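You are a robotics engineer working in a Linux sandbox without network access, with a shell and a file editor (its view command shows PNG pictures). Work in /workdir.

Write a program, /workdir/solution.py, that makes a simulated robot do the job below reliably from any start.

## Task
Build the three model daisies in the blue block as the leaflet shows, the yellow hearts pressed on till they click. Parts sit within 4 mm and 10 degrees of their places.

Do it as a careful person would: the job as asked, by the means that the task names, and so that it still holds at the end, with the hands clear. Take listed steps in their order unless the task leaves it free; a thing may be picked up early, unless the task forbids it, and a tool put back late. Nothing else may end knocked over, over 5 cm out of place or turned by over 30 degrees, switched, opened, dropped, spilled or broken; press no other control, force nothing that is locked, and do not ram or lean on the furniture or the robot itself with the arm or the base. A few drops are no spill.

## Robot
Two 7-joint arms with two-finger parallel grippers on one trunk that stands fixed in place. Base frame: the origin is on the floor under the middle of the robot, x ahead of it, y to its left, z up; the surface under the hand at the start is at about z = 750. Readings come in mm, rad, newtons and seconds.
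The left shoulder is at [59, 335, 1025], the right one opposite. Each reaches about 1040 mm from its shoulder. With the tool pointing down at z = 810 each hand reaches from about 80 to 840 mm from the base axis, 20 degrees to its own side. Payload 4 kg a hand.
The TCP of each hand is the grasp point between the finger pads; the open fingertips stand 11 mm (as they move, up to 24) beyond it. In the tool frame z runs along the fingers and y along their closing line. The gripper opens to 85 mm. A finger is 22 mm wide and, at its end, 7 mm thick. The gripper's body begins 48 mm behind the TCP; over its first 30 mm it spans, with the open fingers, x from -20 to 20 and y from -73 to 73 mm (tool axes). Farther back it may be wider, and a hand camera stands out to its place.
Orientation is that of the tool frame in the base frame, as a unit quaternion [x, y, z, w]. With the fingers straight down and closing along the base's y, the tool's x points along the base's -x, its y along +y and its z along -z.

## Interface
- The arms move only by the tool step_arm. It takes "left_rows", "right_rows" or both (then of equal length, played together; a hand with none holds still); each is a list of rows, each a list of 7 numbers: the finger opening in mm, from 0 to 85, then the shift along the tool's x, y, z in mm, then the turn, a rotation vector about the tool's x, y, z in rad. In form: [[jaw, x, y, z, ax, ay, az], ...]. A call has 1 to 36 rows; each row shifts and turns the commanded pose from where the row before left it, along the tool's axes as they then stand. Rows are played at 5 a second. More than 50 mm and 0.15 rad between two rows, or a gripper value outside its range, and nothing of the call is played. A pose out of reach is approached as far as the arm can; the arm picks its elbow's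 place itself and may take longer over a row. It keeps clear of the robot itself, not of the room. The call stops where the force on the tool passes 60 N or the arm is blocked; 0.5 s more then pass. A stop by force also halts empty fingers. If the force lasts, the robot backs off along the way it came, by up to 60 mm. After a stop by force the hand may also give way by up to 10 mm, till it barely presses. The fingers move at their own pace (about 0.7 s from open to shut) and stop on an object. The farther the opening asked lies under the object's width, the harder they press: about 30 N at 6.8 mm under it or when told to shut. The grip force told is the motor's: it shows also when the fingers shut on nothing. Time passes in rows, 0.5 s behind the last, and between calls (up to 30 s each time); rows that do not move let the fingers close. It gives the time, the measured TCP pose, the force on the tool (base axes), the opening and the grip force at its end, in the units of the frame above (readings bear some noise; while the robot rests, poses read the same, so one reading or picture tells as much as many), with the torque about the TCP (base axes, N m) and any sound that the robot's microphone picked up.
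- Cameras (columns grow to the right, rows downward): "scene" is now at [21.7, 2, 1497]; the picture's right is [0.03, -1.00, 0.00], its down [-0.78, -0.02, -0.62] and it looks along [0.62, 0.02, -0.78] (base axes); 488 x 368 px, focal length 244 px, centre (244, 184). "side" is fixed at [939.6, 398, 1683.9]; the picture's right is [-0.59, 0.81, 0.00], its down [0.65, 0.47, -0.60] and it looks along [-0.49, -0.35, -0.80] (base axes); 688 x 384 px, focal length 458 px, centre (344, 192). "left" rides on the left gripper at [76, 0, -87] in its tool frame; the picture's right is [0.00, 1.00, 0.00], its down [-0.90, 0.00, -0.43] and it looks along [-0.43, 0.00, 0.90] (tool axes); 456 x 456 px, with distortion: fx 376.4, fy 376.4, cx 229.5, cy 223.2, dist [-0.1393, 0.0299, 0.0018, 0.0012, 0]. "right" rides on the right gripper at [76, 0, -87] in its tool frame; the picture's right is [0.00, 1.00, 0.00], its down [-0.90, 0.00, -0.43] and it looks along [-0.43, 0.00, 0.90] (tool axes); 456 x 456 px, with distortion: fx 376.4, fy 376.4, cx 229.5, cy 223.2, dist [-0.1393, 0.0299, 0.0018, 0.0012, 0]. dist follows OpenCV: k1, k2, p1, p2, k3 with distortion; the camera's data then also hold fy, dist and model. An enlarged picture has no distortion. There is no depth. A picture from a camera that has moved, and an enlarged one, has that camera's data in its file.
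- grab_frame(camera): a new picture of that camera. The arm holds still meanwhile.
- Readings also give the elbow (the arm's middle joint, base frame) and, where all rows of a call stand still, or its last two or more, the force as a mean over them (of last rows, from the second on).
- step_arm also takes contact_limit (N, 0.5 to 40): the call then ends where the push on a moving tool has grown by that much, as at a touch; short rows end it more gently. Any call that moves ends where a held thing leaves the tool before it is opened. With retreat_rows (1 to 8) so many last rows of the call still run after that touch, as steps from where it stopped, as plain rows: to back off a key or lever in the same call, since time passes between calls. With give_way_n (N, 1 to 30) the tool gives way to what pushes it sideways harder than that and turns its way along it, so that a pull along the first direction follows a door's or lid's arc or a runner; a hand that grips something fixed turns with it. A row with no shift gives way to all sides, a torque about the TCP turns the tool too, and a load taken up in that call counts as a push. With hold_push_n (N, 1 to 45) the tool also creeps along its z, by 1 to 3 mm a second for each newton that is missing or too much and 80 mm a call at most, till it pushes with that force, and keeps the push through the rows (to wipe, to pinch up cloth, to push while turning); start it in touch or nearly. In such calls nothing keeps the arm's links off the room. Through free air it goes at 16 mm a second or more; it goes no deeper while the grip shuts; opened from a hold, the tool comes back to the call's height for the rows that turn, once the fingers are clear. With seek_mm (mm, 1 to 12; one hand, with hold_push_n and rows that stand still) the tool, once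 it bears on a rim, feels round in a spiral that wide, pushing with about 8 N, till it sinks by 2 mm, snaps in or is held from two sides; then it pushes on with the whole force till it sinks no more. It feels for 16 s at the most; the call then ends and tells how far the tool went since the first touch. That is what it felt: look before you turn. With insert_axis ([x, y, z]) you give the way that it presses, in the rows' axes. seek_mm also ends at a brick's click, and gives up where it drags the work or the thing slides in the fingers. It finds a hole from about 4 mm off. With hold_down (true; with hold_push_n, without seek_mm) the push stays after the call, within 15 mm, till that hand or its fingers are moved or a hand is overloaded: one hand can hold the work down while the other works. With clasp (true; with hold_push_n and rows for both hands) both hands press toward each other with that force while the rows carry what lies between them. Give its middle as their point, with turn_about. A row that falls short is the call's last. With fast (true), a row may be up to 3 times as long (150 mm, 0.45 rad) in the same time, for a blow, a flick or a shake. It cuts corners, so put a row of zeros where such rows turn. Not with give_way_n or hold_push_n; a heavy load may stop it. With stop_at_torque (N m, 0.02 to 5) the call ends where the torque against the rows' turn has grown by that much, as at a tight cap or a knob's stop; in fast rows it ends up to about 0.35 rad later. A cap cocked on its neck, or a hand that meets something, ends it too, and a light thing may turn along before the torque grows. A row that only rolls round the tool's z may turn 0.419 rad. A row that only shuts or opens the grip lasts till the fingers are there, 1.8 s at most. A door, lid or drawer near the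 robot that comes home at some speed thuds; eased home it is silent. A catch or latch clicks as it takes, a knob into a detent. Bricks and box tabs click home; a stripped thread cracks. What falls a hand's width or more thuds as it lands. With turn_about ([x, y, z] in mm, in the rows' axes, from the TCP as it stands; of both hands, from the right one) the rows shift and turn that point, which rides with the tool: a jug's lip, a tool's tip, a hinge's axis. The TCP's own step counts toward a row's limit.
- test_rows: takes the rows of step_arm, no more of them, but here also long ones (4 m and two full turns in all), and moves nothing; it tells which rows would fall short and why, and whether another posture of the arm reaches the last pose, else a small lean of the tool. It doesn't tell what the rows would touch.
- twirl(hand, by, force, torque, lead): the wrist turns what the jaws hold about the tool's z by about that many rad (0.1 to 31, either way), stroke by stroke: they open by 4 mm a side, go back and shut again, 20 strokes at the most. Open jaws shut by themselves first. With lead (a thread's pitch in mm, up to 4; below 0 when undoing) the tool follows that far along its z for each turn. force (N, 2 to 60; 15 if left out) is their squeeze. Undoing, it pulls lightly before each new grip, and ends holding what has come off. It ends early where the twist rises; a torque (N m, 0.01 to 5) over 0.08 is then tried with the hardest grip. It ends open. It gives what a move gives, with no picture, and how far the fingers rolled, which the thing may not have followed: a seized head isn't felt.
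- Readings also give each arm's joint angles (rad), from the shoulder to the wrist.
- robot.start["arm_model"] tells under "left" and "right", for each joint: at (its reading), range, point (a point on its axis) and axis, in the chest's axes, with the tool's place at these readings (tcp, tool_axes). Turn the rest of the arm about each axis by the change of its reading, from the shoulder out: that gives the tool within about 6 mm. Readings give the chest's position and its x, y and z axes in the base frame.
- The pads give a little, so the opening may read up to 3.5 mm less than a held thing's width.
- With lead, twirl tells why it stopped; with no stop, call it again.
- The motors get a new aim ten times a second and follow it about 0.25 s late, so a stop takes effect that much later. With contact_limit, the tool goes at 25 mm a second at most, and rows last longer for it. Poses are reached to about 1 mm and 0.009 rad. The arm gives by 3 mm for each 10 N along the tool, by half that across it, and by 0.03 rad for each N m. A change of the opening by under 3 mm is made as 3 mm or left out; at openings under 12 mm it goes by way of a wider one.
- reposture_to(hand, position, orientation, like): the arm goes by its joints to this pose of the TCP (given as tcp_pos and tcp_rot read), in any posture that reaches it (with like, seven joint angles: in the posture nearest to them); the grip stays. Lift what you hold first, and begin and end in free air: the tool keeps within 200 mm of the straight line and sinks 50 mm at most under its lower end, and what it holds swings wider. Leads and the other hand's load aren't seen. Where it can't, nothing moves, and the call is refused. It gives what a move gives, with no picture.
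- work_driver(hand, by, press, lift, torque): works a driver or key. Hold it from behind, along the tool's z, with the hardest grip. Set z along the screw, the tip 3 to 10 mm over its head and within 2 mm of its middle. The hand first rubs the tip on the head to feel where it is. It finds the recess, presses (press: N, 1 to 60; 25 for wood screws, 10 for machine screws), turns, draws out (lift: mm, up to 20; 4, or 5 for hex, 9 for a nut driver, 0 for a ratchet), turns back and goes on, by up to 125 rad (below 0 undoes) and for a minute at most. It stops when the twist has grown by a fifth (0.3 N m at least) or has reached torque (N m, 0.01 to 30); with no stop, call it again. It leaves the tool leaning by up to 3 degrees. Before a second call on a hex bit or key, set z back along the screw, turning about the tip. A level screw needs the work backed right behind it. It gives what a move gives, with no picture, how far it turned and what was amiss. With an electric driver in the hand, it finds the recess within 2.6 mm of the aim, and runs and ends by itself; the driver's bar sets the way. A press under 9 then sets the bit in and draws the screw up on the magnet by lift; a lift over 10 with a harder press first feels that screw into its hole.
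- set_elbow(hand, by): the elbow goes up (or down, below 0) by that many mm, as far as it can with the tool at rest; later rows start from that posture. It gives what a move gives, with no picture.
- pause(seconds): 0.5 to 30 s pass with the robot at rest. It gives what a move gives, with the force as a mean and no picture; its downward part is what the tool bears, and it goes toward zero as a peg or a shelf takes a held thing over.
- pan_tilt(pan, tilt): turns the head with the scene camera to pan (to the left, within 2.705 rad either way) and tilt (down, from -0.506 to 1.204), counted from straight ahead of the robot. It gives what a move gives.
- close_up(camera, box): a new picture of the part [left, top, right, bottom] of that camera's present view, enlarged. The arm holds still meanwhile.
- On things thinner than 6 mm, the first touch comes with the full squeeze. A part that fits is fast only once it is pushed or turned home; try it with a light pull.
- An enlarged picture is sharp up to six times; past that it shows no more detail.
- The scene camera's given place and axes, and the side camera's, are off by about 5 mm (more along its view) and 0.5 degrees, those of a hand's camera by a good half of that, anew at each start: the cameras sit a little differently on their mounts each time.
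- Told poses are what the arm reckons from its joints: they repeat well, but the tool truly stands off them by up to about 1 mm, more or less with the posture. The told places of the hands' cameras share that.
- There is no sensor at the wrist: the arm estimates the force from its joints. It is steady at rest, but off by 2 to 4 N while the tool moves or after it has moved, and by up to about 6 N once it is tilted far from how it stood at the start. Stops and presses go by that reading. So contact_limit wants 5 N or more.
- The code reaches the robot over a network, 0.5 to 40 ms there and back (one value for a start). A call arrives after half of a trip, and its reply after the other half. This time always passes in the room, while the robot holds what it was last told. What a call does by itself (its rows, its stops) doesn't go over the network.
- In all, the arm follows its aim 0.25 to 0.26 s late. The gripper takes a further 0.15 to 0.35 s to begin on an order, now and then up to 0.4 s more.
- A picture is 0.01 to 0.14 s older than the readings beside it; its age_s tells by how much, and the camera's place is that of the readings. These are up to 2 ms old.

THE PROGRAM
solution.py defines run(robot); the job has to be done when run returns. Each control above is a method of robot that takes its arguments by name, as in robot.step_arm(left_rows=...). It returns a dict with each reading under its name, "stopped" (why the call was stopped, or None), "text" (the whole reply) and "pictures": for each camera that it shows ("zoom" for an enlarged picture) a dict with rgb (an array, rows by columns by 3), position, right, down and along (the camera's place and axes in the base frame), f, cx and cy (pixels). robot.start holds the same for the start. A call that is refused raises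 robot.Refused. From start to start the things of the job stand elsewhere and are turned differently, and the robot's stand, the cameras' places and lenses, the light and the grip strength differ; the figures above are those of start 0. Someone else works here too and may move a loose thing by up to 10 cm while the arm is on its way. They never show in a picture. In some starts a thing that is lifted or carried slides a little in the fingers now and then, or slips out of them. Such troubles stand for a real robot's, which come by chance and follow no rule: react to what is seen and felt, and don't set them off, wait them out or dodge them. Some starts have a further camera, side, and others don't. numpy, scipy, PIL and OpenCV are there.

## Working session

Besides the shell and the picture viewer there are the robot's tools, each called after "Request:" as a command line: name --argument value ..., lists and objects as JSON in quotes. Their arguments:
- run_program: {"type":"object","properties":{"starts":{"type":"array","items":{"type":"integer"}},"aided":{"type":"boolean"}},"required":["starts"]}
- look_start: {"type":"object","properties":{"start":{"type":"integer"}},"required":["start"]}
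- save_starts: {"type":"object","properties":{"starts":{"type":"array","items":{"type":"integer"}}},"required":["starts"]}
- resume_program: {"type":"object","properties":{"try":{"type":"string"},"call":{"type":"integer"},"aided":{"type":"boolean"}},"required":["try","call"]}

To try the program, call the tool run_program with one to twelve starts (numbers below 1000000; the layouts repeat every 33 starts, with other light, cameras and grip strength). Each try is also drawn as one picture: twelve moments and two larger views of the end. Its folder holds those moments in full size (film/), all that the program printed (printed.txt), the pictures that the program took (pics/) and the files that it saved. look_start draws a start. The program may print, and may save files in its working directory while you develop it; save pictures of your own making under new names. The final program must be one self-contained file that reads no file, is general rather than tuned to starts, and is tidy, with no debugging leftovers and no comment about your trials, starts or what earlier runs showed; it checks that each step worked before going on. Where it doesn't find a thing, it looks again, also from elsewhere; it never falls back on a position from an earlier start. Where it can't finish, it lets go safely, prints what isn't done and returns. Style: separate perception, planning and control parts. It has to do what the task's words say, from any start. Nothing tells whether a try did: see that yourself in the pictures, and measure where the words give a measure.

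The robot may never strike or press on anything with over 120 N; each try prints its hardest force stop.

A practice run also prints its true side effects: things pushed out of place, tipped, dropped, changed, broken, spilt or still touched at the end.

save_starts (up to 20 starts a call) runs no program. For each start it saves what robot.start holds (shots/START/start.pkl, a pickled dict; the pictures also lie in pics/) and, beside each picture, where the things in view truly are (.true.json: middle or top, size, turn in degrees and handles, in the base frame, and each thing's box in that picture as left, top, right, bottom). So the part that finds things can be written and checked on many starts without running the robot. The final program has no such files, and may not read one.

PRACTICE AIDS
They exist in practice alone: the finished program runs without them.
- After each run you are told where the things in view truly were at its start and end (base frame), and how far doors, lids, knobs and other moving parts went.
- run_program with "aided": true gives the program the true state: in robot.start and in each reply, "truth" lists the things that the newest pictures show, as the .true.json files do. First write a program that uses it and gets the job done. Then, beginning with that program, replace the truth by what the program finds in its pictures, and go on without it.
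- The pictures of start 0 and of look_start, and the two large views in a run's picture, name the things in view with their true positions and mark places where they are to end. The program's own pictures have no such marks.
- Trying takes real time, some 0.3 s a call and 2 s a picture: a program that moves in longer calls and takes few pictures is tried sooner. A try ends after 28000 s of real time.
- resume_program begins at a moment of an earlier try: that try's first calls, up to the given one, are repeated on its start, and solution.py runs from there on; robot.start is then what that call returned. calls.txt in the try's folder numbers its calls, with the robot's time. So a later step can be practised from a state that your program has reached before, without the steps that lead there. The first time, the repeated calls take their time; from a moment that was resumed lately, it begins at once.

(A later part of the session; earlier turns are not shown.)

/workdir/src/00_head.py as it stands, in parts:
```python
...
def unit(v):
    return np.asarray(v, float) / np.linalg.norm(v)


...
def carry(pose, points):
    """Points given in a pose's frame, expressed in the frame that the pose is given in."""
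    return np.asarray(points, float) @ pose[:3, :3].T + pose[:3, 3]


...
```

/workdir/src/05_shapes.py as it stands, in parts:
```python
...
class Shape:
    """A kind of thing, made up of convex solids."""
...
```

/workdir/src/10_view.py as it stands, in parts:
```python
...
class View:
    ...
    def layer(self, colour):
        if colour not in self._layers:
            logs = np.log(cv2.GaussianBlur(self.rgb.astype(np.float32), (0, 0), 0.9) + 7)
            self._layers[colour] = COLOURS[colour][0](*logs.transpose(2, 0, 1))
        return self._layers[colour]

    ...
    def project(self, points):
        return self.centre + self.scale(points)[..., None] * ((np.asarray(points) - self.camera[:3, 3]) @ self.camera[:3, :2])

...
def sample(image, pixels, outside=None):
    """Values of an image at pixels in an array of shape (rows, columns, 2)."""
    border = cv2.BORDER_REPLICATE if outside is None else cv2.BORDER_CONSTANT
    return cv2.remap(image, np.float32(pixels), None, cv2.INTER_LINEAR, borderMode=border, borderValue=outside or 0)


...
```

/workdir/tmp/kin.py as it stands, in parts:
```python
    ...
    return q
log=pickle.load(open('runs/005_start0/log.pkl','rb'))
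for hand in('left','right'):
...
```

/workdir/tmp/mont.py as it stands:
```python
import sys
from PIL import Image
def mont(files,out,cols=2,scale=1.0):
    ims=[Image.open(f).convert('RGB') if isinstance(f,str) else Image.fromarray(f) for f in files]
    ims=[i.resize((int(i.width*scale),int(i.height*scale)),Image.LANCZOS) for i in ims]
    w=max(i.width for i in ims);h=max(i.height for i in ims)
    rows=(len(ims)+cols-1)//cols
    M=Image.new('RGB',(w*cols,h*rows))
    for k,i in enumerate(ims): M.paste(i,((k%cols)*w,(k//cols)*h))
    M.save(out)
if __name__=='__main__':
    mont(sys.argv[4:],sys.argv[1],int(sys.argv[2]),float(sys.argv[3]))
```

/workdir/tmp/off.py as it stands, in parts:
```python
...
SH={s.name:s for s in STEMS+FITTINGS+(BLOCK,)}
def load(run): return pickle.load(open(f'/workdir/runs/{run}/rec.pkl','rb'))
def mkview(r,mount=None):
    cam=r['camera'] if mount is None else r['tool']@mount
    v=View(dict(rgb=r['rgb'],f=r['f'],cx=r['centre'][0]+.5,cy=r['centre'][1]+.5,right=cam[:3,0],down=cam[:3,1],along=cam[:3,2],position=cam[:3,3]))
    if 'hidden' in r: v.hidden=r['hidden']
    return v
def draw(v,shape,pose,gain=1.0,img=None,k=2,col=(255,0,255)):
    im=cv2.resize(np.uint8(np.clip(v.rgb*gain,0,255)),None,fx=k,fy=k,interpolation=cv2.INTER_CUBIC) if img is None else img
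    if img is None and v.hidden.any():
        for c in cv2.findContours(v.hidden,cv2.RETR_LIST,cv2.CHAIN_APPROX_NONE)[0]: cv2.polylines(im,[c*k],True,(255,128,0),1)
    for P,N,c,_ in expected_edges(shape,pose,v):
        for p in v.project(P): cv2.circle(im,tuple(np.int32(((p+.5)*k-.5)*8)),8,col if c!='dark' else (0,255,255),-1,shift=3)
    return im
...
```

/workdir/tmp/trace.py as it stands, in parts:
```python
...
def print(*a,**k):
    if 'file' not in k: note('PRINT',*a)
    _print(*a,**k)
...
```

View /workdir/runs/012_start0/film.png

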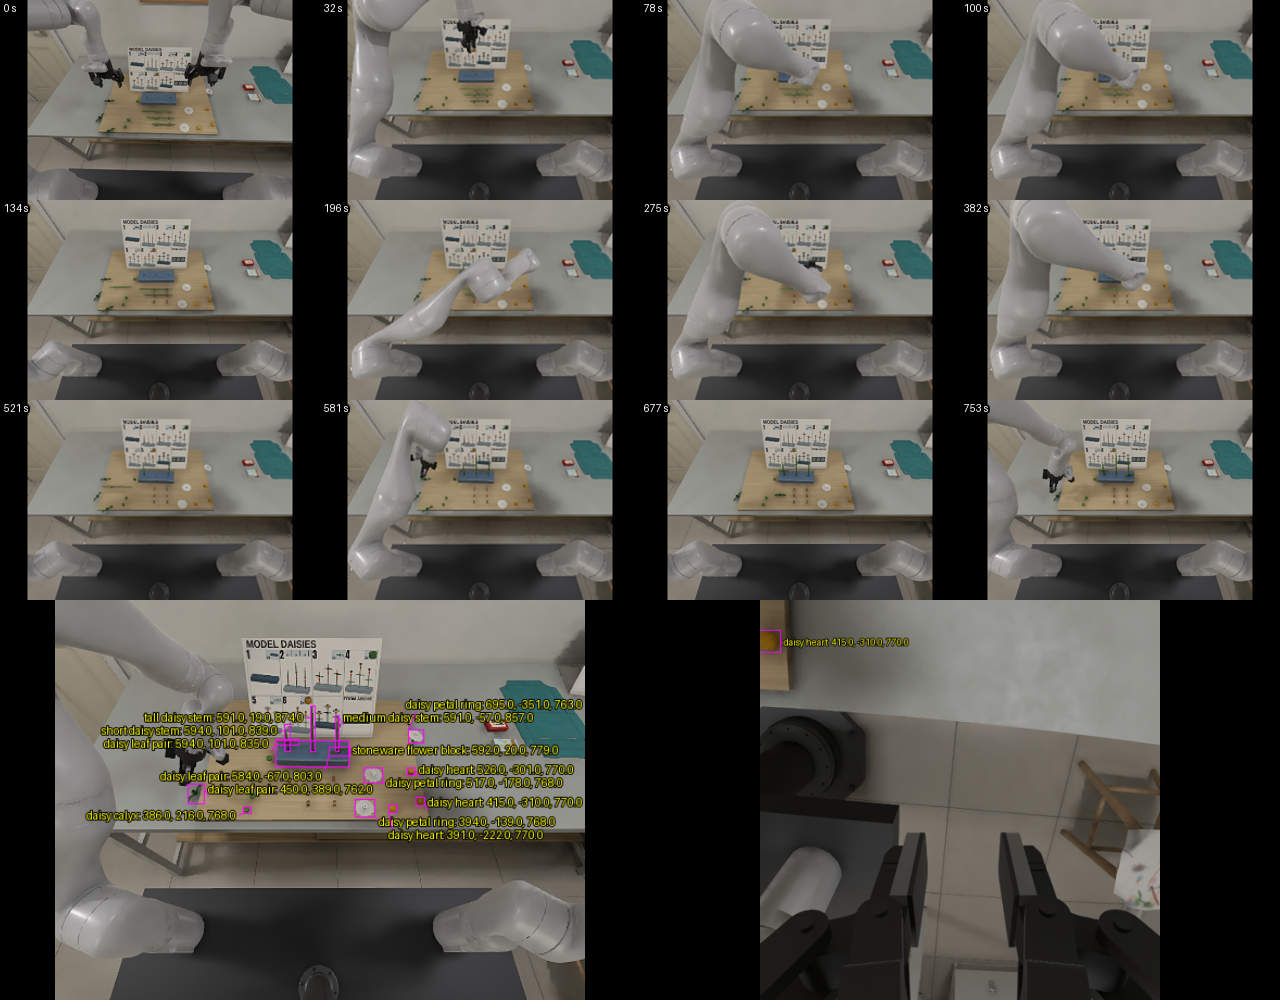

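```bash
cd /workdir && cat tmp/off.py tmp/truth.py; cut -c1-170 runs/012_start0/trace.txt | sed -n '150,400p' | grep -v "feel free" | sed 's/  */ /g' | tail -75
```

```text
# offline helpers
import sys,pickle,json,time,glob; sys.path.insert(0,'/workdir'); sys.path.insert(0,'/workdir/tmp')
exec(''.join(open(f).read() for f in sorted(glob.glob('/workdir/src/[0-9]*.py'))))
from mont import mont
exec(open('/workdir/tmp/truth.py').read())
np.set_printoptions(precision=2,suppress=True,linewidth=200)
SH={s.name:s for s in STEMS+FITTINGS+(BLOCK,)}
def load(run): return pickle.load(open(f'/workdir/runs/{run}/rec.pkl','rb'))
def mkview(r,mount=None):
    cam=r['camera'] if mount is None else r['tool']@mount
    v=View(dict(rgb=r['rgb'],f=r['f'],cx=r['centre'][0]+.5,cy=r['centre'][1]+.5,right=cam[:3,0],down=cam[:3,1],along=cam[:3,2],position=cam[:3,3]))
    if 'hidden' in r: v.hidden=r['hidden']
    return v
def draw(v,shape,pose,gain=1.0,img=None,k=2,col=(255,0,255)):
    im=cv2.resize(np.uint8(np.clip(v.rgb*gain,0,255)),None,fx=k,fy=k,interpolation=cv2.INTER_CUBIC) if img is None else img
    if img is None and v.hidden.any():
        for c in cv2.findContours(v.hidden,cv2.RETR_LIST,cv2.CHAIN_APPROX_NONE)[0]: cv2.polylines(im,[c*k],True,(255,128,0),1)
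    for P,N,c,_ in expected_edges(shape,pose,v):
        for p in v.project(P): cv2.circle(im,tuple(np.int32(((p+.5)*k-.5)*8)),8,col if c!='dark' else (0,255,255),-1,shift=3)
    return im
def true_near(r,shape,near):
    c=[p for p in map(truth_part,r['truth'] or []) if p and p.shape is shape]
    return min(c,key=lambda p:np.linalg.norm(p.middle-near)) if c else None
def mounts(run):
    import os
    f=f'/workdir/runs/{run}/mounts.pkl'
    if not os.path.exists(f):
        R=load(run); out={}
        for side in ('left','right'):
            rs=[r for r in R if r['tag']=='fingers' and r['side']==side]
            out[side]=camera_mount({o:mkview(dict(r,tool=np.eye(4)),CAMERA_MOUNT) for o,r in zip((0.0,40.0),rs)})
        pickle.dump(out,open(f,'wb'))
    return pickle.load(open(f,'rb'))
def handview(r,M):
    v=mkview(r,M[r['side']])
    v.hidden=v.cover([carry(r['tool'],grid(*zip(*b))) for b in finger_boxes(r['width'])+HAND_BOXES[:1]])
    return v
# dev helpers: truth -> poses
def truth_part(t):
    name=t['name']
    shape=BLOCK if 'block' in name else next((s for s in STEMS if s.name.split()[0] in name and 'stem' in name),None) or next((s for s in FITTINGS if s.name in name),None)
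    if shape is None: return None
    R=turn(UP,t['yaw'])
    if shape is BLOCK and R[1,0]<0: R=turn(UP,t['yaw']+180)
    if shape in STEMS and t['tilt']>45: R=turn(UP,t['yaw']-90)@turn([0,1,0],90)
    elif shape not in STEMS and t['tilt']>45: R=R@turn([0,1,0],t['tilt'])
    p=Part(shape,make_pose(R,np.array(t['centre'])-R@(UP*shape.height/2))); p.truth=t
    return p
def leaflet_balls(foot,yaw):
    P=make_pose(turn(UP,yaw),foot)
    g=grid(span(0,280,18),span(-205,205,18))
    return balls(carry(P,np.c_[g[:,0]*0.454+4,g[:,1],g[:,0]*0.891]),14)
def truth_scene(things):
    sc=Scene()
    for t in things:
        p=truth_part(t)
        if p is None: continue
        if p.shape is BLOCK: sc.block=p
        else: sc.loose.append(p)
    stems=[p for p in sc.loose if p.shape in STEMS]
    yaw=np.mean([azimuth(p.pose[:3,2])+90 for p in stems])
    mid=next(p for p in stems if 'medium' in p.shape.name).middle
    rests=[]
    for p in stems:
        for d in (36,114):
            c=carry(p.pose,(p.shape.height-d)*UP); F=make_pose(turn(UP,yaw),[c[0],c[1],762])
            rests.append(balls(carry(F,grid((-10,-5,5,10),(-2,2),(8,15))),3))
    sc.fixtures['rests']=np.vstack(rests)
    b=sc.block.pose[:3,3]
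    sc.fixtures['leaflet']=leaflet_balls(b+heading(yaw)*75,yaw)
    F=make_pose(turn(UP,yaw),[mid[0],mid[1],762])
    sc.board=carry(F,[(-110,-300,0),(-110,300,0),(250,300,0),(250,-300,0)])
    return sc
 630.1 pick leaf pair@[356. 307.2 769. ] right cost 1.6 tilt 33 
 640.1 relocate s 0.82 d [ 1.1 -0.8 0. ] turn 0.2 tilt 0.0 | err [0.1 0.3 0. ] ttilt 0 [72]
 646.2 width 13.9
 647.9 locate_load s 0.59 0.62 d [-0.2 0.5 0.9] turn 0.2 tilt 0.1 | err [-0. 0.3 0.7] ttilt 0 [73]
 647.9 fit right medium 
 652.6 locate_load s 0.60 0.62 d [-0. 0.3 0. ] turn 0.5 tilt 2.5 | err [0.4 0.9 0.7] ttilt 2 [74]
 652.6 locate_stem s 0.36 d [ 5. -10.5 -0. ] turn 3.8 tilt 2.4 | err [-4.6 -6. -0.6] ttilt 2 [75]
 657.3 feel TOUCH off [0.3 0.7 9.6] F [ 0.9 -0.4 2.5]
 657.3 -> 74.61
 660.6 locate_load s 0.28 0.63 d [ 0. 0.1 -1.5] turn 19.4 tilt 21.7 | err [-0.1 1.3 -1.5] ttilt 24 [76]
 660.6 locate_stem s 0.88 d [-3.7 -8.9 -0.6] turn 3.1 tilt 5.5 | err [ -6.4 -10.4 -0.9] ttilt 2 [77]
 660.6 PRINT Trying again: the right hand can't bring the leaf pair there
 660.6 recover 
 660.6 set_down right 
 665.0 locate_load s 0.71 0.79 d [ 0. -0.5 -0. ] turn 0.7 tilt 0.7 | err [-0.4 -0.7 -2. ] ttilt 2 [78]
 671.2 survey 
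 676.8 spotted lea(443,395) lea(454,124) cal(581,172) cal(431,210) cal(383,222) hea(525,-305) hea(413,-314) hea(388,-225) pet(513,-179) pet(388,-141) pet(688,-348) 
 676.8 _inspect leaf pair@[453.5 123.8 769. ] 
 685.8 locate_part s 0.60 0.59 d [ 1.4 -4.1 0. ] turn 0.3 tilt 0.0 | err [-0.1 -1.3 0. ] ttilt 0 [79]
 685.8 pick leaf pair@[454.9 119.7 769. ] right cost 3.7 tilt 33 
 698.6 relocate s 0.88 d [ 0.2 0.7 -0. ] turn 0.1 tilt 0.0 | err [ 0.1 -0.5 -0. ] ttilt 0 [80]
 704.8 width 13.9
 706.6 locate_load s 0.69 0.68 d [0.1 0.5 0.8] turn 0.5 tilt 0.4 | err [-0.4 0.5 -0.2] ttilt 0 [81]
 706.6 fit right medium 
 711.0 locate_load s 0.20 0.25 d [ 0.2 -0.2 -0.3] turn 0.0 tilt 5.6 | err [ 0.3 0.9 -0.7] ttilt 6 [82]
 711.0 locate_stem s 0.41 d [-5.8 -5.9 -0.9] turn 2.7 tilt 7.9 | err [ -9.3 -13.3 -1.3] ttilt 2 [83]
 723.8 -> -2.28
 727.8 confirm medium 
 734.2 locate_fitted s 0.14 NONE [84]
 734.2 locate_fitted s 0.14 NONE [85]
 734.2 locate_fitted s 0.14 NONE [86]
 734.2 survey 
 742.6 spotted lea(443,395) cal(581,172) cal(431,210) cal(383,222) hea(525,-305) hea(413,-314) hea(388,-225) pet(512,-179) pet(388,-141) pet(688,-348) pet(163,338)
 742.6 -> True
 742.6 add tall leaf pair #499
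 742.6 _inspect leaf pair@[443.2 395.2 769. ] 
 752.9 locate_part s 0.77 0.80 d [ 6.4 -6.9 -6.9] turn 19.8 tilt 17.3 | err [-0.4 -0.7 0.1] ttilt 16 [87]
 752.9 Traceback (most recent call last):
 File "solution.py", line 1970, in run
 try: _run(robot)
 ~~~~^^^^^^^
 File "solution.py", line 1868, in run
 if daisy not in undone and not builder.add(daisy, daisy.shapes[step]):
 ~~~~~~~~~~~^^^^^^^^^^^^^^^^^^^^^^^^^^^
 File "solution.py", line 1927, in w
 r=_f(self,*a,**k)
 File "solution.py", line 1835, in add
 self.deliver(self.lookout.find(shape), daisy, may_relay=attempt < 2)
 ~~~~~~~~~~~~~~~~~^^^^^^^
 File "solution.py", line 1577, in find
 part = guess and self._inspect(guess)
 ~~~~~~~~~~~~~^^^^^^^
 File "solution.py", line 1927, in w
 r=_f(self,*a,**k)
 File "solution.py", line 1567, in _inspect
 self.scene.fixtures["board"] = board_edge(self.scene.board, part, views)
 ~~~~~~~~~~^^^^^^^^^^^^^^^^^^^^^^^^^^^^^^^
 File "solution.py", line 718, in board_edge
 slide_into_place(board, views, (10, 5, 2.5, 1.2), twist=0.3)
 ~~~~~~~~~~~~~~~~^^^^^^^^^^^^^^^^^^^^^^^^^^^^^^^^^^^^^^^^^^^^
 File "solution.py", line 512, in slide_into_place
 part.pose = fit([(part.shape, view) for view in views], part.pose, part.middle, ways, reaches)
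 ~~~^^^^^^^^^^^^^^^^^^^^^^^^^^^^^^^^^^^^^^^^^^^^^^^^^^^^^^^^^^^^^^^^^^^^^^^^^^^^^^^
 File "solution.py", line 426, in fit
 for points, normals, colour, slack in expected_edges(shape, fitted, view):
 ~~~~~~~~~~~~~~^^^^^^^^^^^^^^^^^^^^^
 File "solution.py", line 388, in expected_edges
 free = sample(blocked, [view.project(points) + 2.5 * normals], outside=1)[0] == 0
 ~~~~~~^^^^^^^^^^^^^^^^^^^^^^^^^^^^^^^^^^^^^^^^^^^^^^^^^^^^^^^^^^^^
 File "solution.py", line 360, in sample
 return cv2.remap(image, np.float32(pixels), None, cv2.INTER_LINEAR, borderMode=border, borderValue=outside or 0)
 ~~~~~~~~~^^^^^^^^^^^^^^^^^^^^^^^^^^^^^^^^^^^^^^^^^^^^^^^^^^^^^^^^^^^^^^^^^^^^^^^^^^^^^^^^^^^^^^^^^^^^^^^^
cv2.error: OpenCV(4.12.0) /io/opencv/modules/imgproc/src/imgwarp.cpp:1713: error: (-215:Assertion failed) dst.cols < SHRT_MAX && dst.rows < SHRT_MAX && src.cols < SHRT_MA
```

```bash
cd /workdir && cat src/35_grasp.py
```

```text
# ======================================================================================================
# Planning: viewpoints, grips and where a part goes
# ======================================================================================================

OPENING = 15.0          # the jaws open by this much more than a part is wide
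HOVER = 38.0            # the last look at a part is from this far over the grip
PAD_SPOTS = grid(span(-10, 10, 1), [0], span(8, 29, 0.75))
GRIP_TILTS = (33, 24, 42, 14, 4, -8, -20, -32, -45, -55, 52, 62, -65, 110, 122, 135, 147, -122, -135, -147)


def viewpoints(hand, target, slant, distance, obstacles, yaws=None):
    """Tool poses with a free view of the target, and their yaws: the handiest first."""
    yaws = np.arange(0, 360, 20) if yaws is None else np.asarray(yaws, float)
    poses = np.array([looking_pose(target, yaw, slant, distance) for yaw in yaws])
    postures, ease = hand.kinematics.typical(poses)
    costs = 3 * (1 - ease) + 0.5 * np.abs(postures - hand.joints).sum(1)
    others = obstacles[np.linalg.norm(obstacles[:, :3] - target, axis=1) > 45]
    body = hand.body
    for index in np.argsort(costs):
        pose = poses[index]
        sight = unit(carry(pose, CAMERA_MOUNT[:3, 3]) - target)
        along = np.clip((others[:, :3] - target) @ sight, 0, distance)
        aside = np.linalg.norm(others[:, :3] - target - along[:, None] * sight, axis=1) - others[:, 3]
        if (ease[index] > 0.15 and body.lowest(pose) > BOARD_Z + 35 and body.gap(pose, obstacles) > 15
                and aside[others[:, 2] > target[2] + 15].min(initial=99) > 12
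                and forearm_gap(hand.kinematics, postures[index][None], obstacles) > 20):
            yield pose, yaws[index]


@dataclass
class Destination:
    """Poses in which a part may be let go; it comes down into them by rise."""
    poses: np.ndarray
    rise: float
    hosts: list                                 # what it is meant to touch there
    costs: np.ndarray = 0.0
    best_tilt: float = 33.0                     # the hand's camera then looks straight down the hole
    standoff: float = 0.0                       # from this far back the camera sees the place beyond the part

    def aiming_pose(self, placement):
        return moved(placement, self.rise * UP - self.standoff * heading(azimuth(placement[:3, 0])))


def spun(pose, degrees):
    return np.array([pose @ make_pose(turn(UP, d)) for d in degrees])


def daisy_destination(scene, daisy, shape):
    spins, rise = range(0, 360, 15), shape.entry + 12
    if shape is daisy.stem:
        return Destination(spun(scene.hole(daisy), spins), rise, [scene.block], best_tilt=-45.0)
    seat = daisy.seat(shape)
    if shape is LEAF:
        seat, spins = make_pose(swing(UP, seat[:3, 2]) @ scene.block.pose[:3, :3], seat[:3, 3]), (0, 180)
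    hosts = [part for part in daisy.parts if part.shape is not shape]
    return Destination(spun(seat, spins), rise, hosts, standoff=shape.radius + 14)


def free_spots(scene, reach, without):
    """Three bare places on the board for a part that reaches so far from its middle."""
    obstacles = scene.obstacles(without=[without])
    spots = grid(span(230, 590, 15), span(-330, 330, 15), [BOARD_Z])
    room = np.array([(np.linalg.norm(obstacles[:, :2] - spot[:2], axis=1) - obstacles[:, 3]).min() for spot in spots])
    inside = (scene.board.shape.bounds[1] - np.abs(carry(inverse(scene.board.pose), spots)))[:, :2].min(1)
    spare = np.minimum(room, inside - 10) - reach
    merit = np.minimum(spare, 45) - 0.1 * np.linalg.norm(spots[:, :2] - (420, 0), axis=1)
    chosen = []
    for spot in spots[np.argsort(-np.where(spare > 12, merit, spare - 1000))]:
        if len(chosen) < 3 and all(np.linalg.norm(spot - other) > 70 for other in chosen):
            chosen.append(spot)
    return chosen


def board_destination(scene, shape, part=None, held=None):
    """Somewhere on the board to take a part anew: upright, else on its side, else just as it is held."""
    spins = range(0, 360, 30 if shape.is_round else 180)
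    on_side = [turn((0, 1, 0), 90) @ turn(UP, spin) for spin in spins]
    ways = [(rotation, 0.0) for rotation in on_side] if shape in STEMS else [(np.eye(3), 0.0)]
    if shape in (CALYX, HEART):
        ways += [(rotation, 8.0) for rotation in on_side]
    if held is not None:
        ways.append((held[:3, :3], 20.0))
    poses, costs = [], []
    spots = free_spots(scene, max(shape.radius, shape.height / 4), part)
    for (rank, spot), yaw, (rotation, cost) in itertools.product(enumerate(spots), range(0, 360, 30), ways):
        rotation = turn(UP, yaw) @ rotation
        lowest = ((shape.points - shape.middle) @ rotation[2]).min()
        poses.append(make_pose(rotation, spot - lowest * UP - rotation @ shape.middle))
        lengthwise = rotation[:, 2] if shape in STEMS else rotation[:, 0] * (shape is LEAF)
        costs.append(cost + 0.7 * rank + 2 * abs(lengthwise[0]))
    return Destination(np.array(poses), 25.0, [], np.array(costs))


def best_placement(hand, shape, load_pose, destination, scene, carried=None):
    """The cost and tool pose of the best way to bring a held part to its destination, or None."""
    holding = Body.of_hand(shape.width, shape, load_pose)
    empty = [Body.of_hand(shape.width + extra) for extra in (0, OPENING)]
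    poses = destination.poses @ inverse(load_pose)
    falls = np.array([max(0.0, BOARD_Z + 1.5 - empty[0].lowest(pose)) for pose in poses])
    poses[:, 2, 3] += falls
    usable = (falls < 9) & (poses[:, 2, 2] < -0.4) & (np.abs(poses[:, 2, 1]) < 0.3)
    if not usable.any():
        return None
    poses, costs = poses[usable], (destination.costs + falls / 3)[usable]
    postures, ease = hand.kinematics.typical(np.array([*poses, *map(destination.aiming_pose, poses)]))
    ease = ease.reshape(2, -1).min(0)
    costs = costs + 3 * (1 - ease) + 0.15 * np.abs(postures[:len(poses), 6])
    others = scene.obstacles(without=destination.hosts + [carried])
    hosts = np.vstack([host.balls for host in destination.hosts] + [np.zeros((0, 4))])
    best = None
    for index in np.argsort(costs):
        if ease[index] < 0.12 or (best and best[0] < costs[index]):
            continue
        way = [moved(poses[index], height * UP) for height in span(0, destination.rise, 22)]
        way.append(destination.aiming_pose(poses[index]))
        gap = min(body.gap(pose, others) for pose in way for body in (holding, empty[1]))
        if (gap > 3 and min(body.gap(pose, hosts) for pose in way for body in empty) > 1.5
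                and forearm_gap(hand.kinematics, postures[index][None], others) > 15):
            cost = costs[index] + max(0.0, 20 - gap) / 8
            best = (cost, poses[index]) if best is None or cost < best[0] else best
    return best


def plan_press(hands, daisy, scene):
    """The hand for pressing a daisy's heart, and its pose with the fingertips on the heart's top."""
    heart = daisy.parts[-1]
    destination = Destination(spun(daisy.seat(HEART), range(0, 360, 15)), 25.0, daisy.parts[:-1])
    destination.poses[:, :2, 3] = heart.pose[:2, 3]
    options = []
    for hand, tilt in itertools.product(hands, (0, 12, -12, 24, -24, 36)):
        rotation = hand_rotation(0, tilt)
        tool = make_pose(rotation, HEART.height * UP - rotation @ (-9 * np.sign(tilt), 0, PAD_TIP))
        best = best_placement(hand, HEART, inverse(tool), destination, scene, heart)
        if best:
            options.append((best[0] + abs(tilt) / 10, hand, best[1]))
    if not options:
        raise Setback("no hand gets at the heart")
    return min(options, key=lambda option: option[0])[1:]


def between_pads(part, band, rotation, floor):
    """The tool pose of this rotation that holds a stretch of the part's axis best, and the length in touch."""
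    shape, middle = part.shape, np.mean(band)
    axis, centre = rotation.T @ part.pose[:3, 2], carry(part.pose, middle * UP)
    line = PAD_SPOTS[:, None] + (span(*band, 1) - middle)[:, None] * axis
    margin = np.minimum(PAD_HALF - np.abs(line[..., 0]), PAD_TIP - line[..., 2])
    contact = np.clip(margin / 2, 0, 1).mean(1) * np.ptp(band)
    outer = (shape.width + OPENING) / 2 + 7
    corners = grid((-PAD_HALF, PAD_HALF), (-outer, outer), [PAD_TIP]) - PAD_SPOTS[:, None]
    over_underside = (corners @ axis).min(1) + middle
    over_floor = (corners @ rotation[2]).min(1) + centre[2] - floor
    merit = contact - 0.4 * np.maximum(0, 1.5 - over_underside) + 0.03 * PAD_SPOTS[:, 2] - 0.02 * np.abs(PAD_SPOTS[:, 0])
    index = np.argmax(np.where((over_floor > 1.8) & (over_underside > shape.finger_floor), merit, -99))
    return make_pose(rotation, centre - rotation @ PAD_SPOTS[index]), contact[index]


def way_up(pose):
    """The steepest direction in which the open fingers leave a part without touching it."""
    return unit(UP - pose[2, 1] * pose[:3, 1])


def grips(part, obstacles, best_tilt):
    """Ways to take a part where it lies: cost, tilt of the hand to the part's axis, tool pose."""
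    shape = part.shape
    body = Body.of_hand(shape.width + OPENING)
    support = BOARD_Z if part.lowest > BOARD_Z - 4 else TABLE_Z
    found = []
    for band, tilt, roll in itertools.product(shape.bands, GRIP_TILTS, range(0, 360, 30 if shape.is_round else 180)):
        rotation = part.pose[:3, :3] @ hand_rotation(roll, tilt)
        if abs(rotation[2, 1]) > 0.45 or rotation[2, 2] > -0.48:
            continue
        for floor in support + np.array([0, 2.5, 5, 8, 12]):
            pose, contact = between_pads(part, band, rotation, floor)
            if contact < 3.5 or body.lowest(pose) < support + 0.5:
                break
            gap = min(body.gap(moved(pose, height * way_up(pose)), obstacles) for height in (0, 12, HOVER))
            if gap > 1.5:
                cost = abs(tilt - best_tilt) / 14 + 5 * (1 - contact / np.ptp(band)) + max(0.0, 8 - gap) / 4
                found.append((cost, tilt, pose))
                break
    return found


@dataclass
class Transfer:
    """A hand takes a part, with the part at load_pose in the tool's frame."""
    cost: float
    hand: object
    load_pose: np.ndarray


def plan_transfer(hands, part, destination, scene):
    """The best hand and grip for bringing a part to a destination, or None."""
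    obstacles = scene.obstacles(without=[part])
    options = grips(part, obstacles, destination.best_tilt)
    if not options:
        return None
    poses = np.array([pose for _, _, pose in options])
    ranked = []
    for hand in hands:
        postures, ease = hand.kinematics.typical(np.array([*poses, *(moved(p, HOVER * UP) for p in poses)]))
        ease = ease.reshape(2, -1).min(0)
        ranked += [(cost + 3 * (1 - e) + 0.15 * abs(posture[6]), hand, tilt, pose, posture)
                   for (cost, tilt, pose), e, posture in zip(options, ease, postures) if e > 0.12]
    best, tried = None, []
    for cost, hand, tilt, pose, posture in sorted(ranked, key=lambda option: option[0]):
        if best and cost > best.cost:
            break
        if tried.count((hand, tilt)) < 2 and forearm_gap(hand.kinematics, posture[None], obstacles) > 15:
            tried.append((hand, tilt))
            load_pose = inverse(pose) @ part.pose
            placement = best_placement(hand, part.shape, load_pose, destination, scene, part)
            if placement and (best is None or cost + placement[0] < best.cost):
                best = Transfer(cost + placement[0], hand, load_pose)
    return best
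```

```bash
cd /workdir && cat >> tmp/off.py <<'EOF'
class Run:
    def __init__(s,name):
        s.dir=f'/workdir/runs/{name}'; s.rec=load(name); s.fits=pickle.load(open(s.dir+'/fits.pkl','rb')); s.log=pickle.load(open(s.dir+'/log.pkl','rb'))
    def view(s,i):
        r=dict(s.rec[i]); r['rgb']=cv2.imdecode(r['rgb'],-1); r['hidden']=cv2.imdecode(r['hidden'],-1); return mkview(r)
    def shape(s,i):
        f=s.fits[i]
        return f.get('obj') or SH.get(f['shape']) or Shape('tip','green',f['solids'])
    def views(s,i): return [s.view(j) for j in s.fits[i]['views']]
    def pics(s,i,gain=1.3,k=1,both=True):
        f=s.fits[i]; out=[]
        for v in s.views(i):
            im=draw(v,s.shape(i),f['before'],gain,k=k,col=(0,128,255))
            if f['after'] is not None: im=draw(v,s.shape(i),f['after'],img=im if both else None,gain=gain,k=k)
            cv2.putText(im,f"{i} {f['name']} {f['shares'][-1]:.2f}",(4,14),0,.5,(255,255,0),1); out.append(im)
        return out
def sheet(ims,name,cols=3,size=None):
    if size: ims=[cv2.resize(i,(size,size),interpolation=cv2.INTER_AREA) for i in ims]
    h,w=max(i.shape[0] for i in ims),max(i.shape[1] for i in ims); rows=-(-len(ims)//cols)
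    o=np.zeros((rows*h,cols*w,3),np.uint8)
    for n,i in enumerate(ims): o[n//cols*h:n//cols*h+i.shape[0],n%cols*w:n%cols*w+i.shape[1]]=i
    cv2.imwrite(f'/workdir/tmp/{name}.png',o[...,::-1])
EOF
cat > tmp/show.py <<'EOF'
exec(open('/workdir/tmp/off.py').read())
R=Run(sys.argv[1]); ims=sum((R.pics(int(i)) for i in sys.argv[2:]),[])
sheet(ims,'show',3)
EOF
python3 tmp/show.py 012_start0 0 3 4 5 25
```

```text
(no output)
```

View /workdir/tmp/show.png

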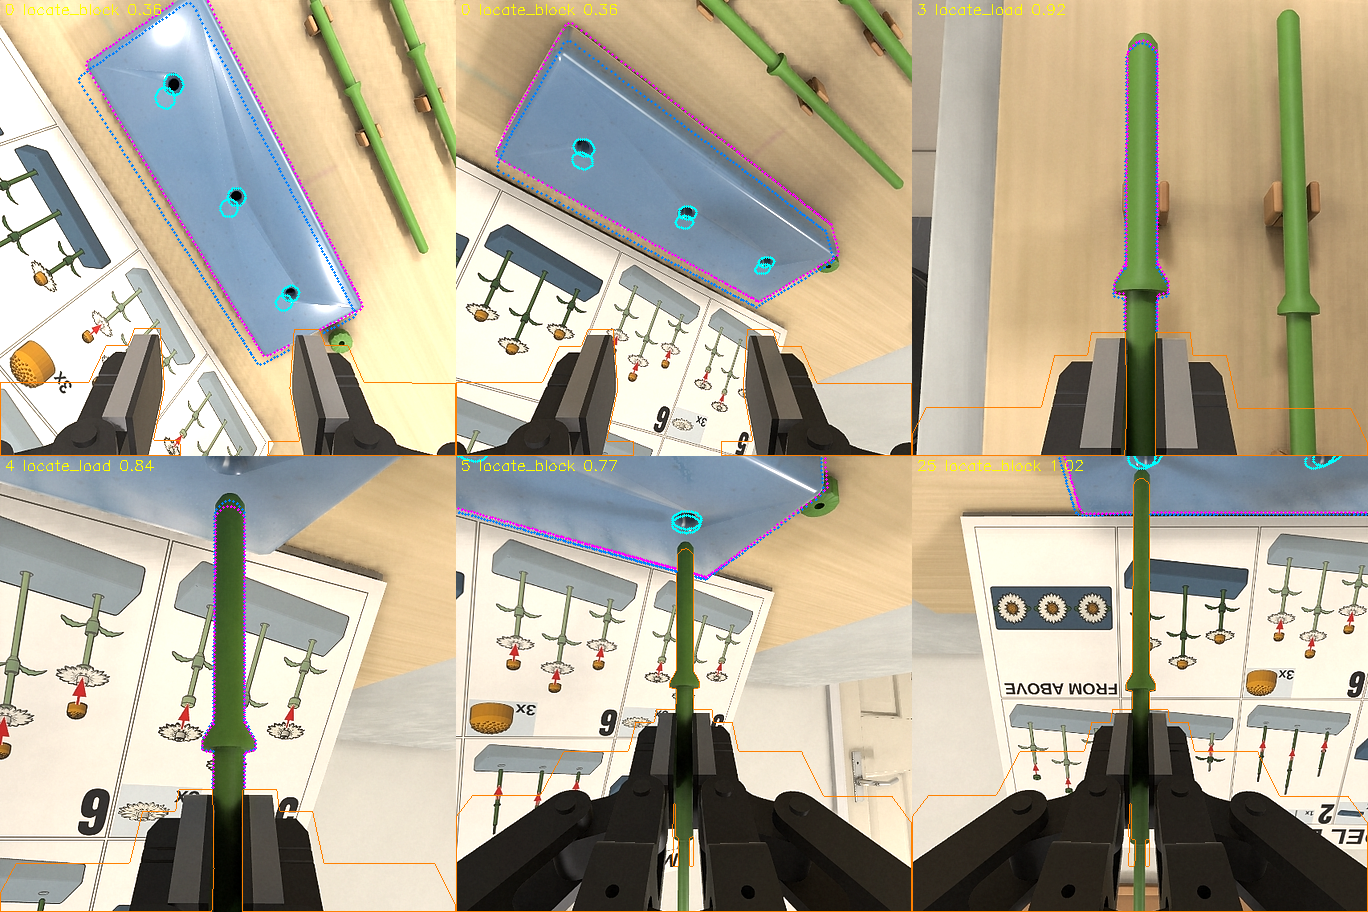

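```bash
cd /workdir && grep -n "locate_stem\|locate_fitted" runs/012_start0/trace.txt | sed 's/  */ /g' | cut -c1-150; python3 tmp/show.py 012_start0 $(grep "locate_stem" runs/012_start0/trace.txt | grep -o '\[[0-9]*\]$' | tr -d '[]' | head -4) 74 82
```

```text
72: 180.4 locate_fitted s 0.67 d [-0.4 0.2 -0.8] turn 2.4 tilt 2.4 | err [-0.1 0.5 -0.8] ttilt 2 [20]
156: 395.9 locate_fitted s 0.82 d [-4.5 -0.2 -1. ] turn 2.2 tilt 2.2 | err [ 0.1 -0.1 -1.5] ttilt 2 [42]
232: 570.4 locate_fitted s 0.78 d [ 2.2 -1.3 -1.2] turn 2.2 tilt 2.2 | err [ 0.9 0.4 -1.2] ttilt 2 [64]
243: 596.4 locate_stem s 0.52 d [ 2.3 -3.3 -0.2] turn 1.5 tilt 3.7 | err [-1.8 0.9 -0.1] ttilt 2 [69]
250: 620.4 locate_fitted s 0.40 d [ 1.9 1.6 -1.1] turn 4.7 tilt 4.4 | err [ 0.1 -0.2 -1.7] ttilt 0 [70]
261: 652.6 locate_stem s 0.36 d [ 5. -10.5 -0. ] turn 3.8 tilt 2.4 | err [-4.6 -6. -0.6] ttilt 2 [75]
265: 660.6 locate_stem s 0.88 d [-3.7 -8.9 -0.6] turn 3.1 tilt 5.5 | err [ -6.4 -10.4 -0.9] ttilt 2 [77]
280: 711.0 locate_stem s 0.41 d [-5.8 -5.9 -0.9] turn 2.7 tilt 7.9 | err [ -9.3 -13.3 -1.3] ttilt 2 [83]
287: 734.2 locate_fitted s 0.14 NONE [84]
288: 734.2 locate_fitted s 0.14 NONE [85]
289: 734.2 locate_fitted s 0.14 NONE [86]
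```

View /workdir/tmp/show.png

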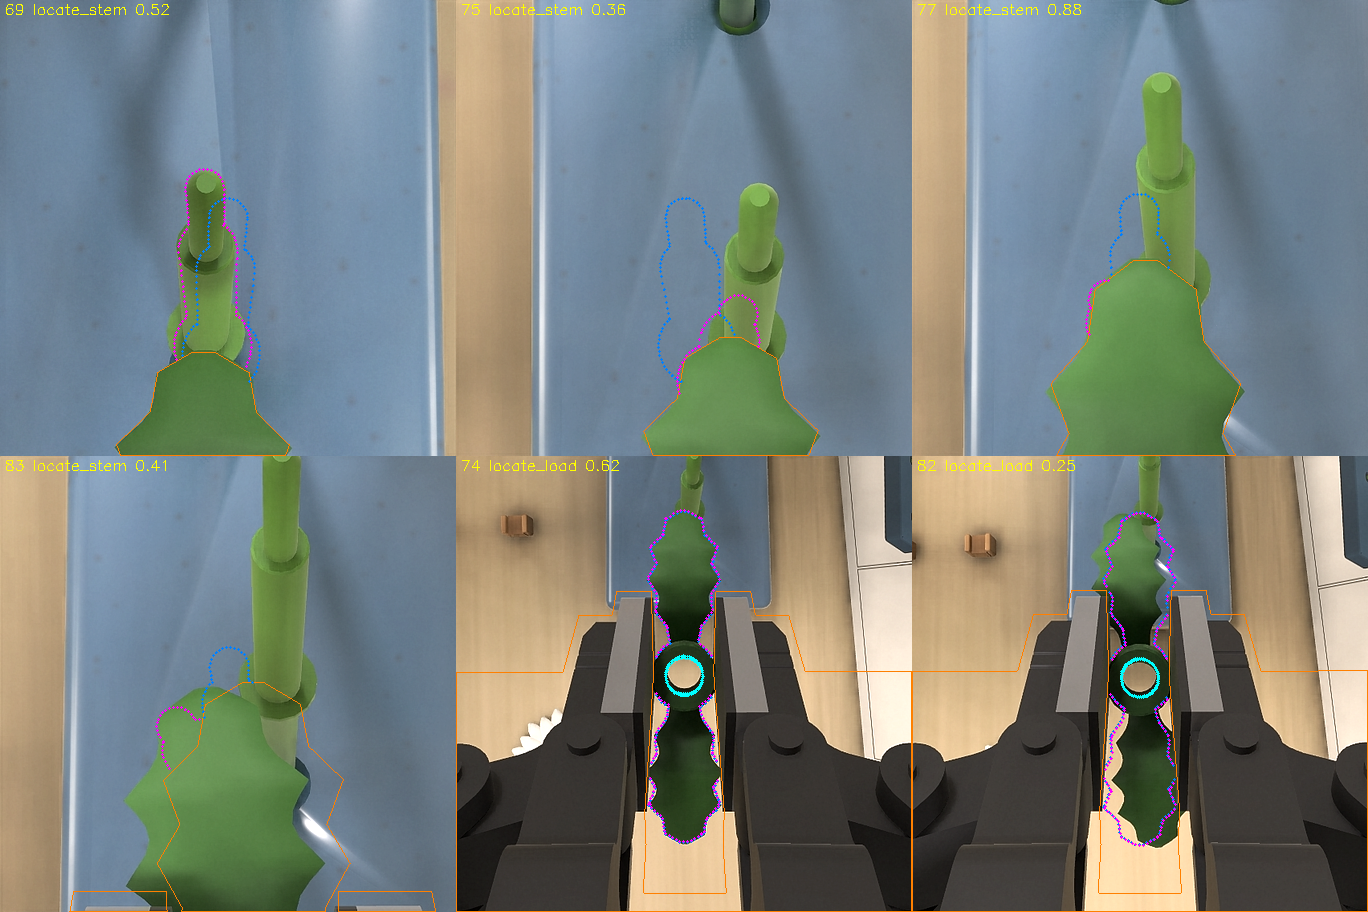

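```bash
cd /workdir && sed -n 233,252p runs/012_start0/trace.txt | sed 's/  */ /g' | cut -c1-150; echo; grep -v "feel free\|spotted" runs/012_start16/trace.txt | sed 's/  */ /g' | cut -c1-130 | head -48
```

```text
 570.4 -> True
 570.4 add short leaf pair #396
 570.4 _inspect leaf pair@[579.8 370.5 769. ] 
 576.0 locate_part s 0.62 0.66 d [-1.2 -7.7 0. ] turn 1.4 tilt 0.0 | err [-0.4 1.7 0. ] ttilt 0 [65]
 576.0 pick leaf pair@[578.6 362.7 769. ] left cost 1.7 tilt 33 
 581.5 relocate s 0.92 d [ 0.4 -1. 0. ] turn 0.0 tilt 0.0 | err [-0.1 0.7 0. ] ttilt 0 [66]
 587.7 width 13.9
 589.5 locate_load s 0.66 0.65 d [ 0.1 -0.6 0.7] turn 0.2 tilt 0.4 | err [-0.5 0.8 0.1] ttilt 0 [67]
 589.5 fit left short 
 596.4 locate_load s 0.68 0.71 d [-0. -0. 0.3] turn 0.1 tilt 2.1 | err [ 0.1 -0.3 0.2] ttilt 2 [68]
 596.4 locate_stem s 0.52 d [ 2.3 -3.3 -0.2] turn 1.5 tilt 3.7 | err [-1.8 0.9 -0.1] ttilt 2 [69]
 601.1 feel free off [ 0.8 0.1 -0.7] F [ 0.6 -2. 1.2]
 601.9 feel free off [ 0.3 -0.6 0.4] F [ 0.4 -2. 1.2]
 602.6 feel free off [ 0.5 -0.1 0. ] F [-0.7 -1. 1.4]
 609.5 feel free off [0.7 1. 4.4] F [ 1.2 -1.9 7.8]
 609.5 -> 1.30
 614.0 confirm short 
 620.4 locate_fitted s 0.40 d [ 1.9 1.6 -1.1] turn 4.7 tilt 4.4 | err [ 0.1 -0.2 -1.7] ttilt 0 [70]
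 620.4 -> True
 620.4 add medium leaf pair #422

 10.3 calibrate left 
 14.3 mount [-1.6 2.2 0.5] 0.94
 24.1 calibrate right 
 28.2 mount [-1.1 -0.4 0.5] 0.91
 28.2 survey 
 37.4 locate_block s 0.33 d [-3.2 -6. 0. ] turn 0.1 tilt 0.0 | err [0.2 1.8 0. ] ttilt 0 [0]
 37.4 add short short stem #27
 37.4 _inspect short stem@[352.9 -98.4 778. ] 
 47.5 locate_part s 0.68 0.71 d [ 0.7 -1.2 0. ] turn 179.8 tilt 90.0 | err [-0.4 0.3 0. ] ttilt 90 [1]
 47.5 pick short stem@[353.6 -99.7 778. ] left cost 3.4 tilt -65 
 64.5 relocate s 0.79 d [ 0.7 -1.7 0. ] turn 0.0 tilt 90.0 | err [ 0.3 -1.3 0. ] ttilt 90 [2]
 70.0 width 6.6
 71.7 locate_load s 0.82 0.89 d [ 0.1 0.1 -2.5] turn 0.4 tilt 89.5 | err [ 0.3 -0.5 -2. ] ttilt 90 [3]
 71.7 fit left short 
 80.7 locate_load s 0.77 0.83 d [2.6 0.6 0. ] turn 0.3 tilt 0.3 | err [ 4.7 0.9 -0.1] ttilt 1 [4]
 80.7 locate_block s 0.50 d [-4.6 -3.4 0. ] turn 0.4 tilt 0.0 | err [-4.4 -1.6 0. ] ttilt 0 [5]
 86.3 feel TOUCH off [-0.2 -0. 31.4] F [-0.1 0. 0.7]
 86.3 -> 28.43
 88.9 locate_load s 0.84 0.89 d [ 1.8 0.5 -0.1] turn 0.2 tilt 0.2 | err [6.4 1.9 0.5] ttilt 1 [6]
 88.9 locate_block s 0.45 d [0.5 0.6 0. ] turn 0.3 tilt 0.0 | err [-3.9 -1. 0. ] ttilt 0 [7]
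 94.4 feel TOUCH off [-0.3 -0.2 31.1] F [-0.4 0.1 -0.6]
 94.4 -> 28.12
 97.0 locate_load s 0.85 0.87 d [1.1 0.3 0.1] turn 0.1 tilt 0.3 | err [8. 1.5 0.4] ttilt 1 [8]
 97.0 locate_block s 0.50 d [0.9 0.4 0. ] turn 0.1 tilt 0.0 | err [-3.5 -1.2 0. ] ttilt 0 [9]
 102.5 feel TOUCH off [-0.9 0.2 31.6] F [ 0.2 -1.3 0.5]
 102.5 -> 28.57
 105.1 locate_load s 0.82 0.87 d [ 0.6 0.1 -0. ] turn 0.1 tilt 0.3 | err [8.1 2.2 0. ] ttilt 1 [10]
 105.1 locate_block s 0.45 d [1. 0.1 0. ] turn 0.1 tilt 0.0 | err [-3.4 -1.5 0. ] ttilt 0 [11]
 110.6 feel TOUCH off [ 0.5 -0.8 31.3] F [ 0.2 -0.4 -0.6]
 110.6 -> 28.32
 113.3 locate_load s 0.87 0.88 d [0.2 0.1 0. ] turn 0.0 tilt 0.3 | err [8.3 1.8 0.2] ttilt 2 [12]
 113.3 locate_block s 0.46 d [0.8 0.1 0. ] turn 0.3 tilt 0.0 | err [-3.6 -1.5 0. ] ttilt 0 [13]
 118.8 feel TOUCH off [-0.4 -0.4 31.2] F [-1.3 0.3 -0.6]
 118.8 -> 28.24
 120.1 PRINT Trying again: the short stem doesn't go on
 120.1 recover 
 120.1 set_down left 
 129.0 locate_load s 0.83 0.90 d [-0. -0. 2.] turn 0.2 tilt 90.0 | err [ 0.3 -0.9 -7.2] ttilt 92 [14]
 135.1 survey 
 142.7 _inspect short stem@[388.6 119.8 778. ] 
 152.1 locate_part s 0.70 0.70 d [ 5.7 -0.9 -9.9] turn 178.5 tilt 92.5 | err [-0.7 -1.1 -0.5] ttilt 93 [15]
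 152.1 pick short stem@[394.3 118.9 768.1] left cost 6.0 tilt -65 
 159.8 relocate s 0.82 d [0.6 0.2 0. ] turn 0.0 tilt 92.5 | err [-0.1 -0.9 -0.5] ttilt 93 [16]
 165.4 width 6.6
 167.1 locate_load s 0.65 0.75 d [-0.8 0.4 -0.2] turn 0.0 tilt 92.5 | err [-0.4 -0.9 -0.9] ttilt 92 [17]
 167.1 fit left short 
 171.1 locate_load s 0.58 0.72 d [ 0.1 -10.6 -0.1] turn 11.5 tilt 11.6 | err [ -0.4 -14.5 -0.2] ttilt 1 [18]
 171.1 locate_block s 0.72 d [4.7 3.2 0. ] turn 0.1 tilt 0.0 | err [0.3 1.5 0. ] ttilt 0 [19]
```

```bash
cd /workdir
cat > tmp/geo.py <<'EOF'
exec(open('/workdir/tmp/off.py').read())
ims=[]
for run in ('012_start0','012_start16'):
    R=Run(run)
    for i,f in enumerate(R.fits):
        if f['name']=='locate_part' and 'stem' in f['shape'] and f['after'] is not None and len(ims)<(3 if run.endswith('0') else 5):
            sh=R.shape(i); v=R.views(i)[0]; P=f['after']
            a=P[:3,2]; eye=unit(v.camera[:3,3]-carry(P,sh.middle)); b=unit(np.cross(a,eye))
            zs=np.arange(-5,sh.height+5,1/6); ws=np.arange(-9,9,1/6)
            pts=P[:3,3]+zs[None,:,None]*a+ws[:,None,None]*b
            im=sample(v.rgb,v.project(pts))
            L=sample(v.layer('green'),v.project(pts))
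            inside=np.median(L[50:58,100:300]); outside=np.median(L[:8,100:300]); m=np.clip((L-outside)/(inside-outside),0,1)
            w=(m>.5).sum(0)/6
            on=np.where(w>1)[0]; c=np.argmax(cv2.GaussianBlur(w[None],(0,0),2)[0]); 
            top=c+np.argmax(w[c:]<9.5); low=c-np.argmax(w[c::-1]<9.5)
            sh0=on[-1]-np.argmax(w[on[-1]::-1]>5.5)
            print(run,i,f['shape'],'foot %.1f tip %.1f collar(w9.5) %.1f..%.1f (model top %.0f) shoulder %.1f (model %.0f) wmax %.1f wshaft %.2f wpin %.2f'%(zs[on[0]],zs[on[-1]],zs[low],zs[top],sh.height-82,zs[sh0],sh.height-26,w.max(),np.median(w[100:300]),np.median(w[on[-1]-100:on[-1]-30])))
            o=np.zeros((108,1330,3),np.uint8); o[:,:im.shape[1]]=im[:,:1330]; ims.append(o)
sheet(ims,'show',1)
EOF
python3 tmp/geo.py
```

```text
012_start0 1 short stem foot -0.8 tip 141.5 collar(w9.5) 56.0..60.0 (model top 59) shoulder 115.3 (model 115) wmax 11.7 wshaft 6.83 wpin 3.83
012_start0 15 short stem foot -1.5 tip 140.8 collar(w9.5) 55.2..59.5 (model top 59) shoulder 114.8 (model 115) wmax 11.5 wshaft 6.83 wpin 3.83
012_start0 21 medium stem foot -1.2 tip 176.5 collar(w9.5) 91.2..95.2 (model top 94) shoulder 150.5 (model 150) wmax 11.5 wshaft 6.83 wpin 3.83
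012_start16 1 short stem foot -0.7 tip 141.5 collar(w9.5) 56.3..60.0 (model top 59) shoulder 115.5 (model 115) wmax 11.3 wshaft 6.67 wpin 3.67
012_start16 15 short stem foot -1.0 tip 141.3 collar(w9.5) 55.8..60.0 (model top 59) shoulder 115.3 (model 115) wmax 11.2 wshaft 6.50 wpin 3.67
```

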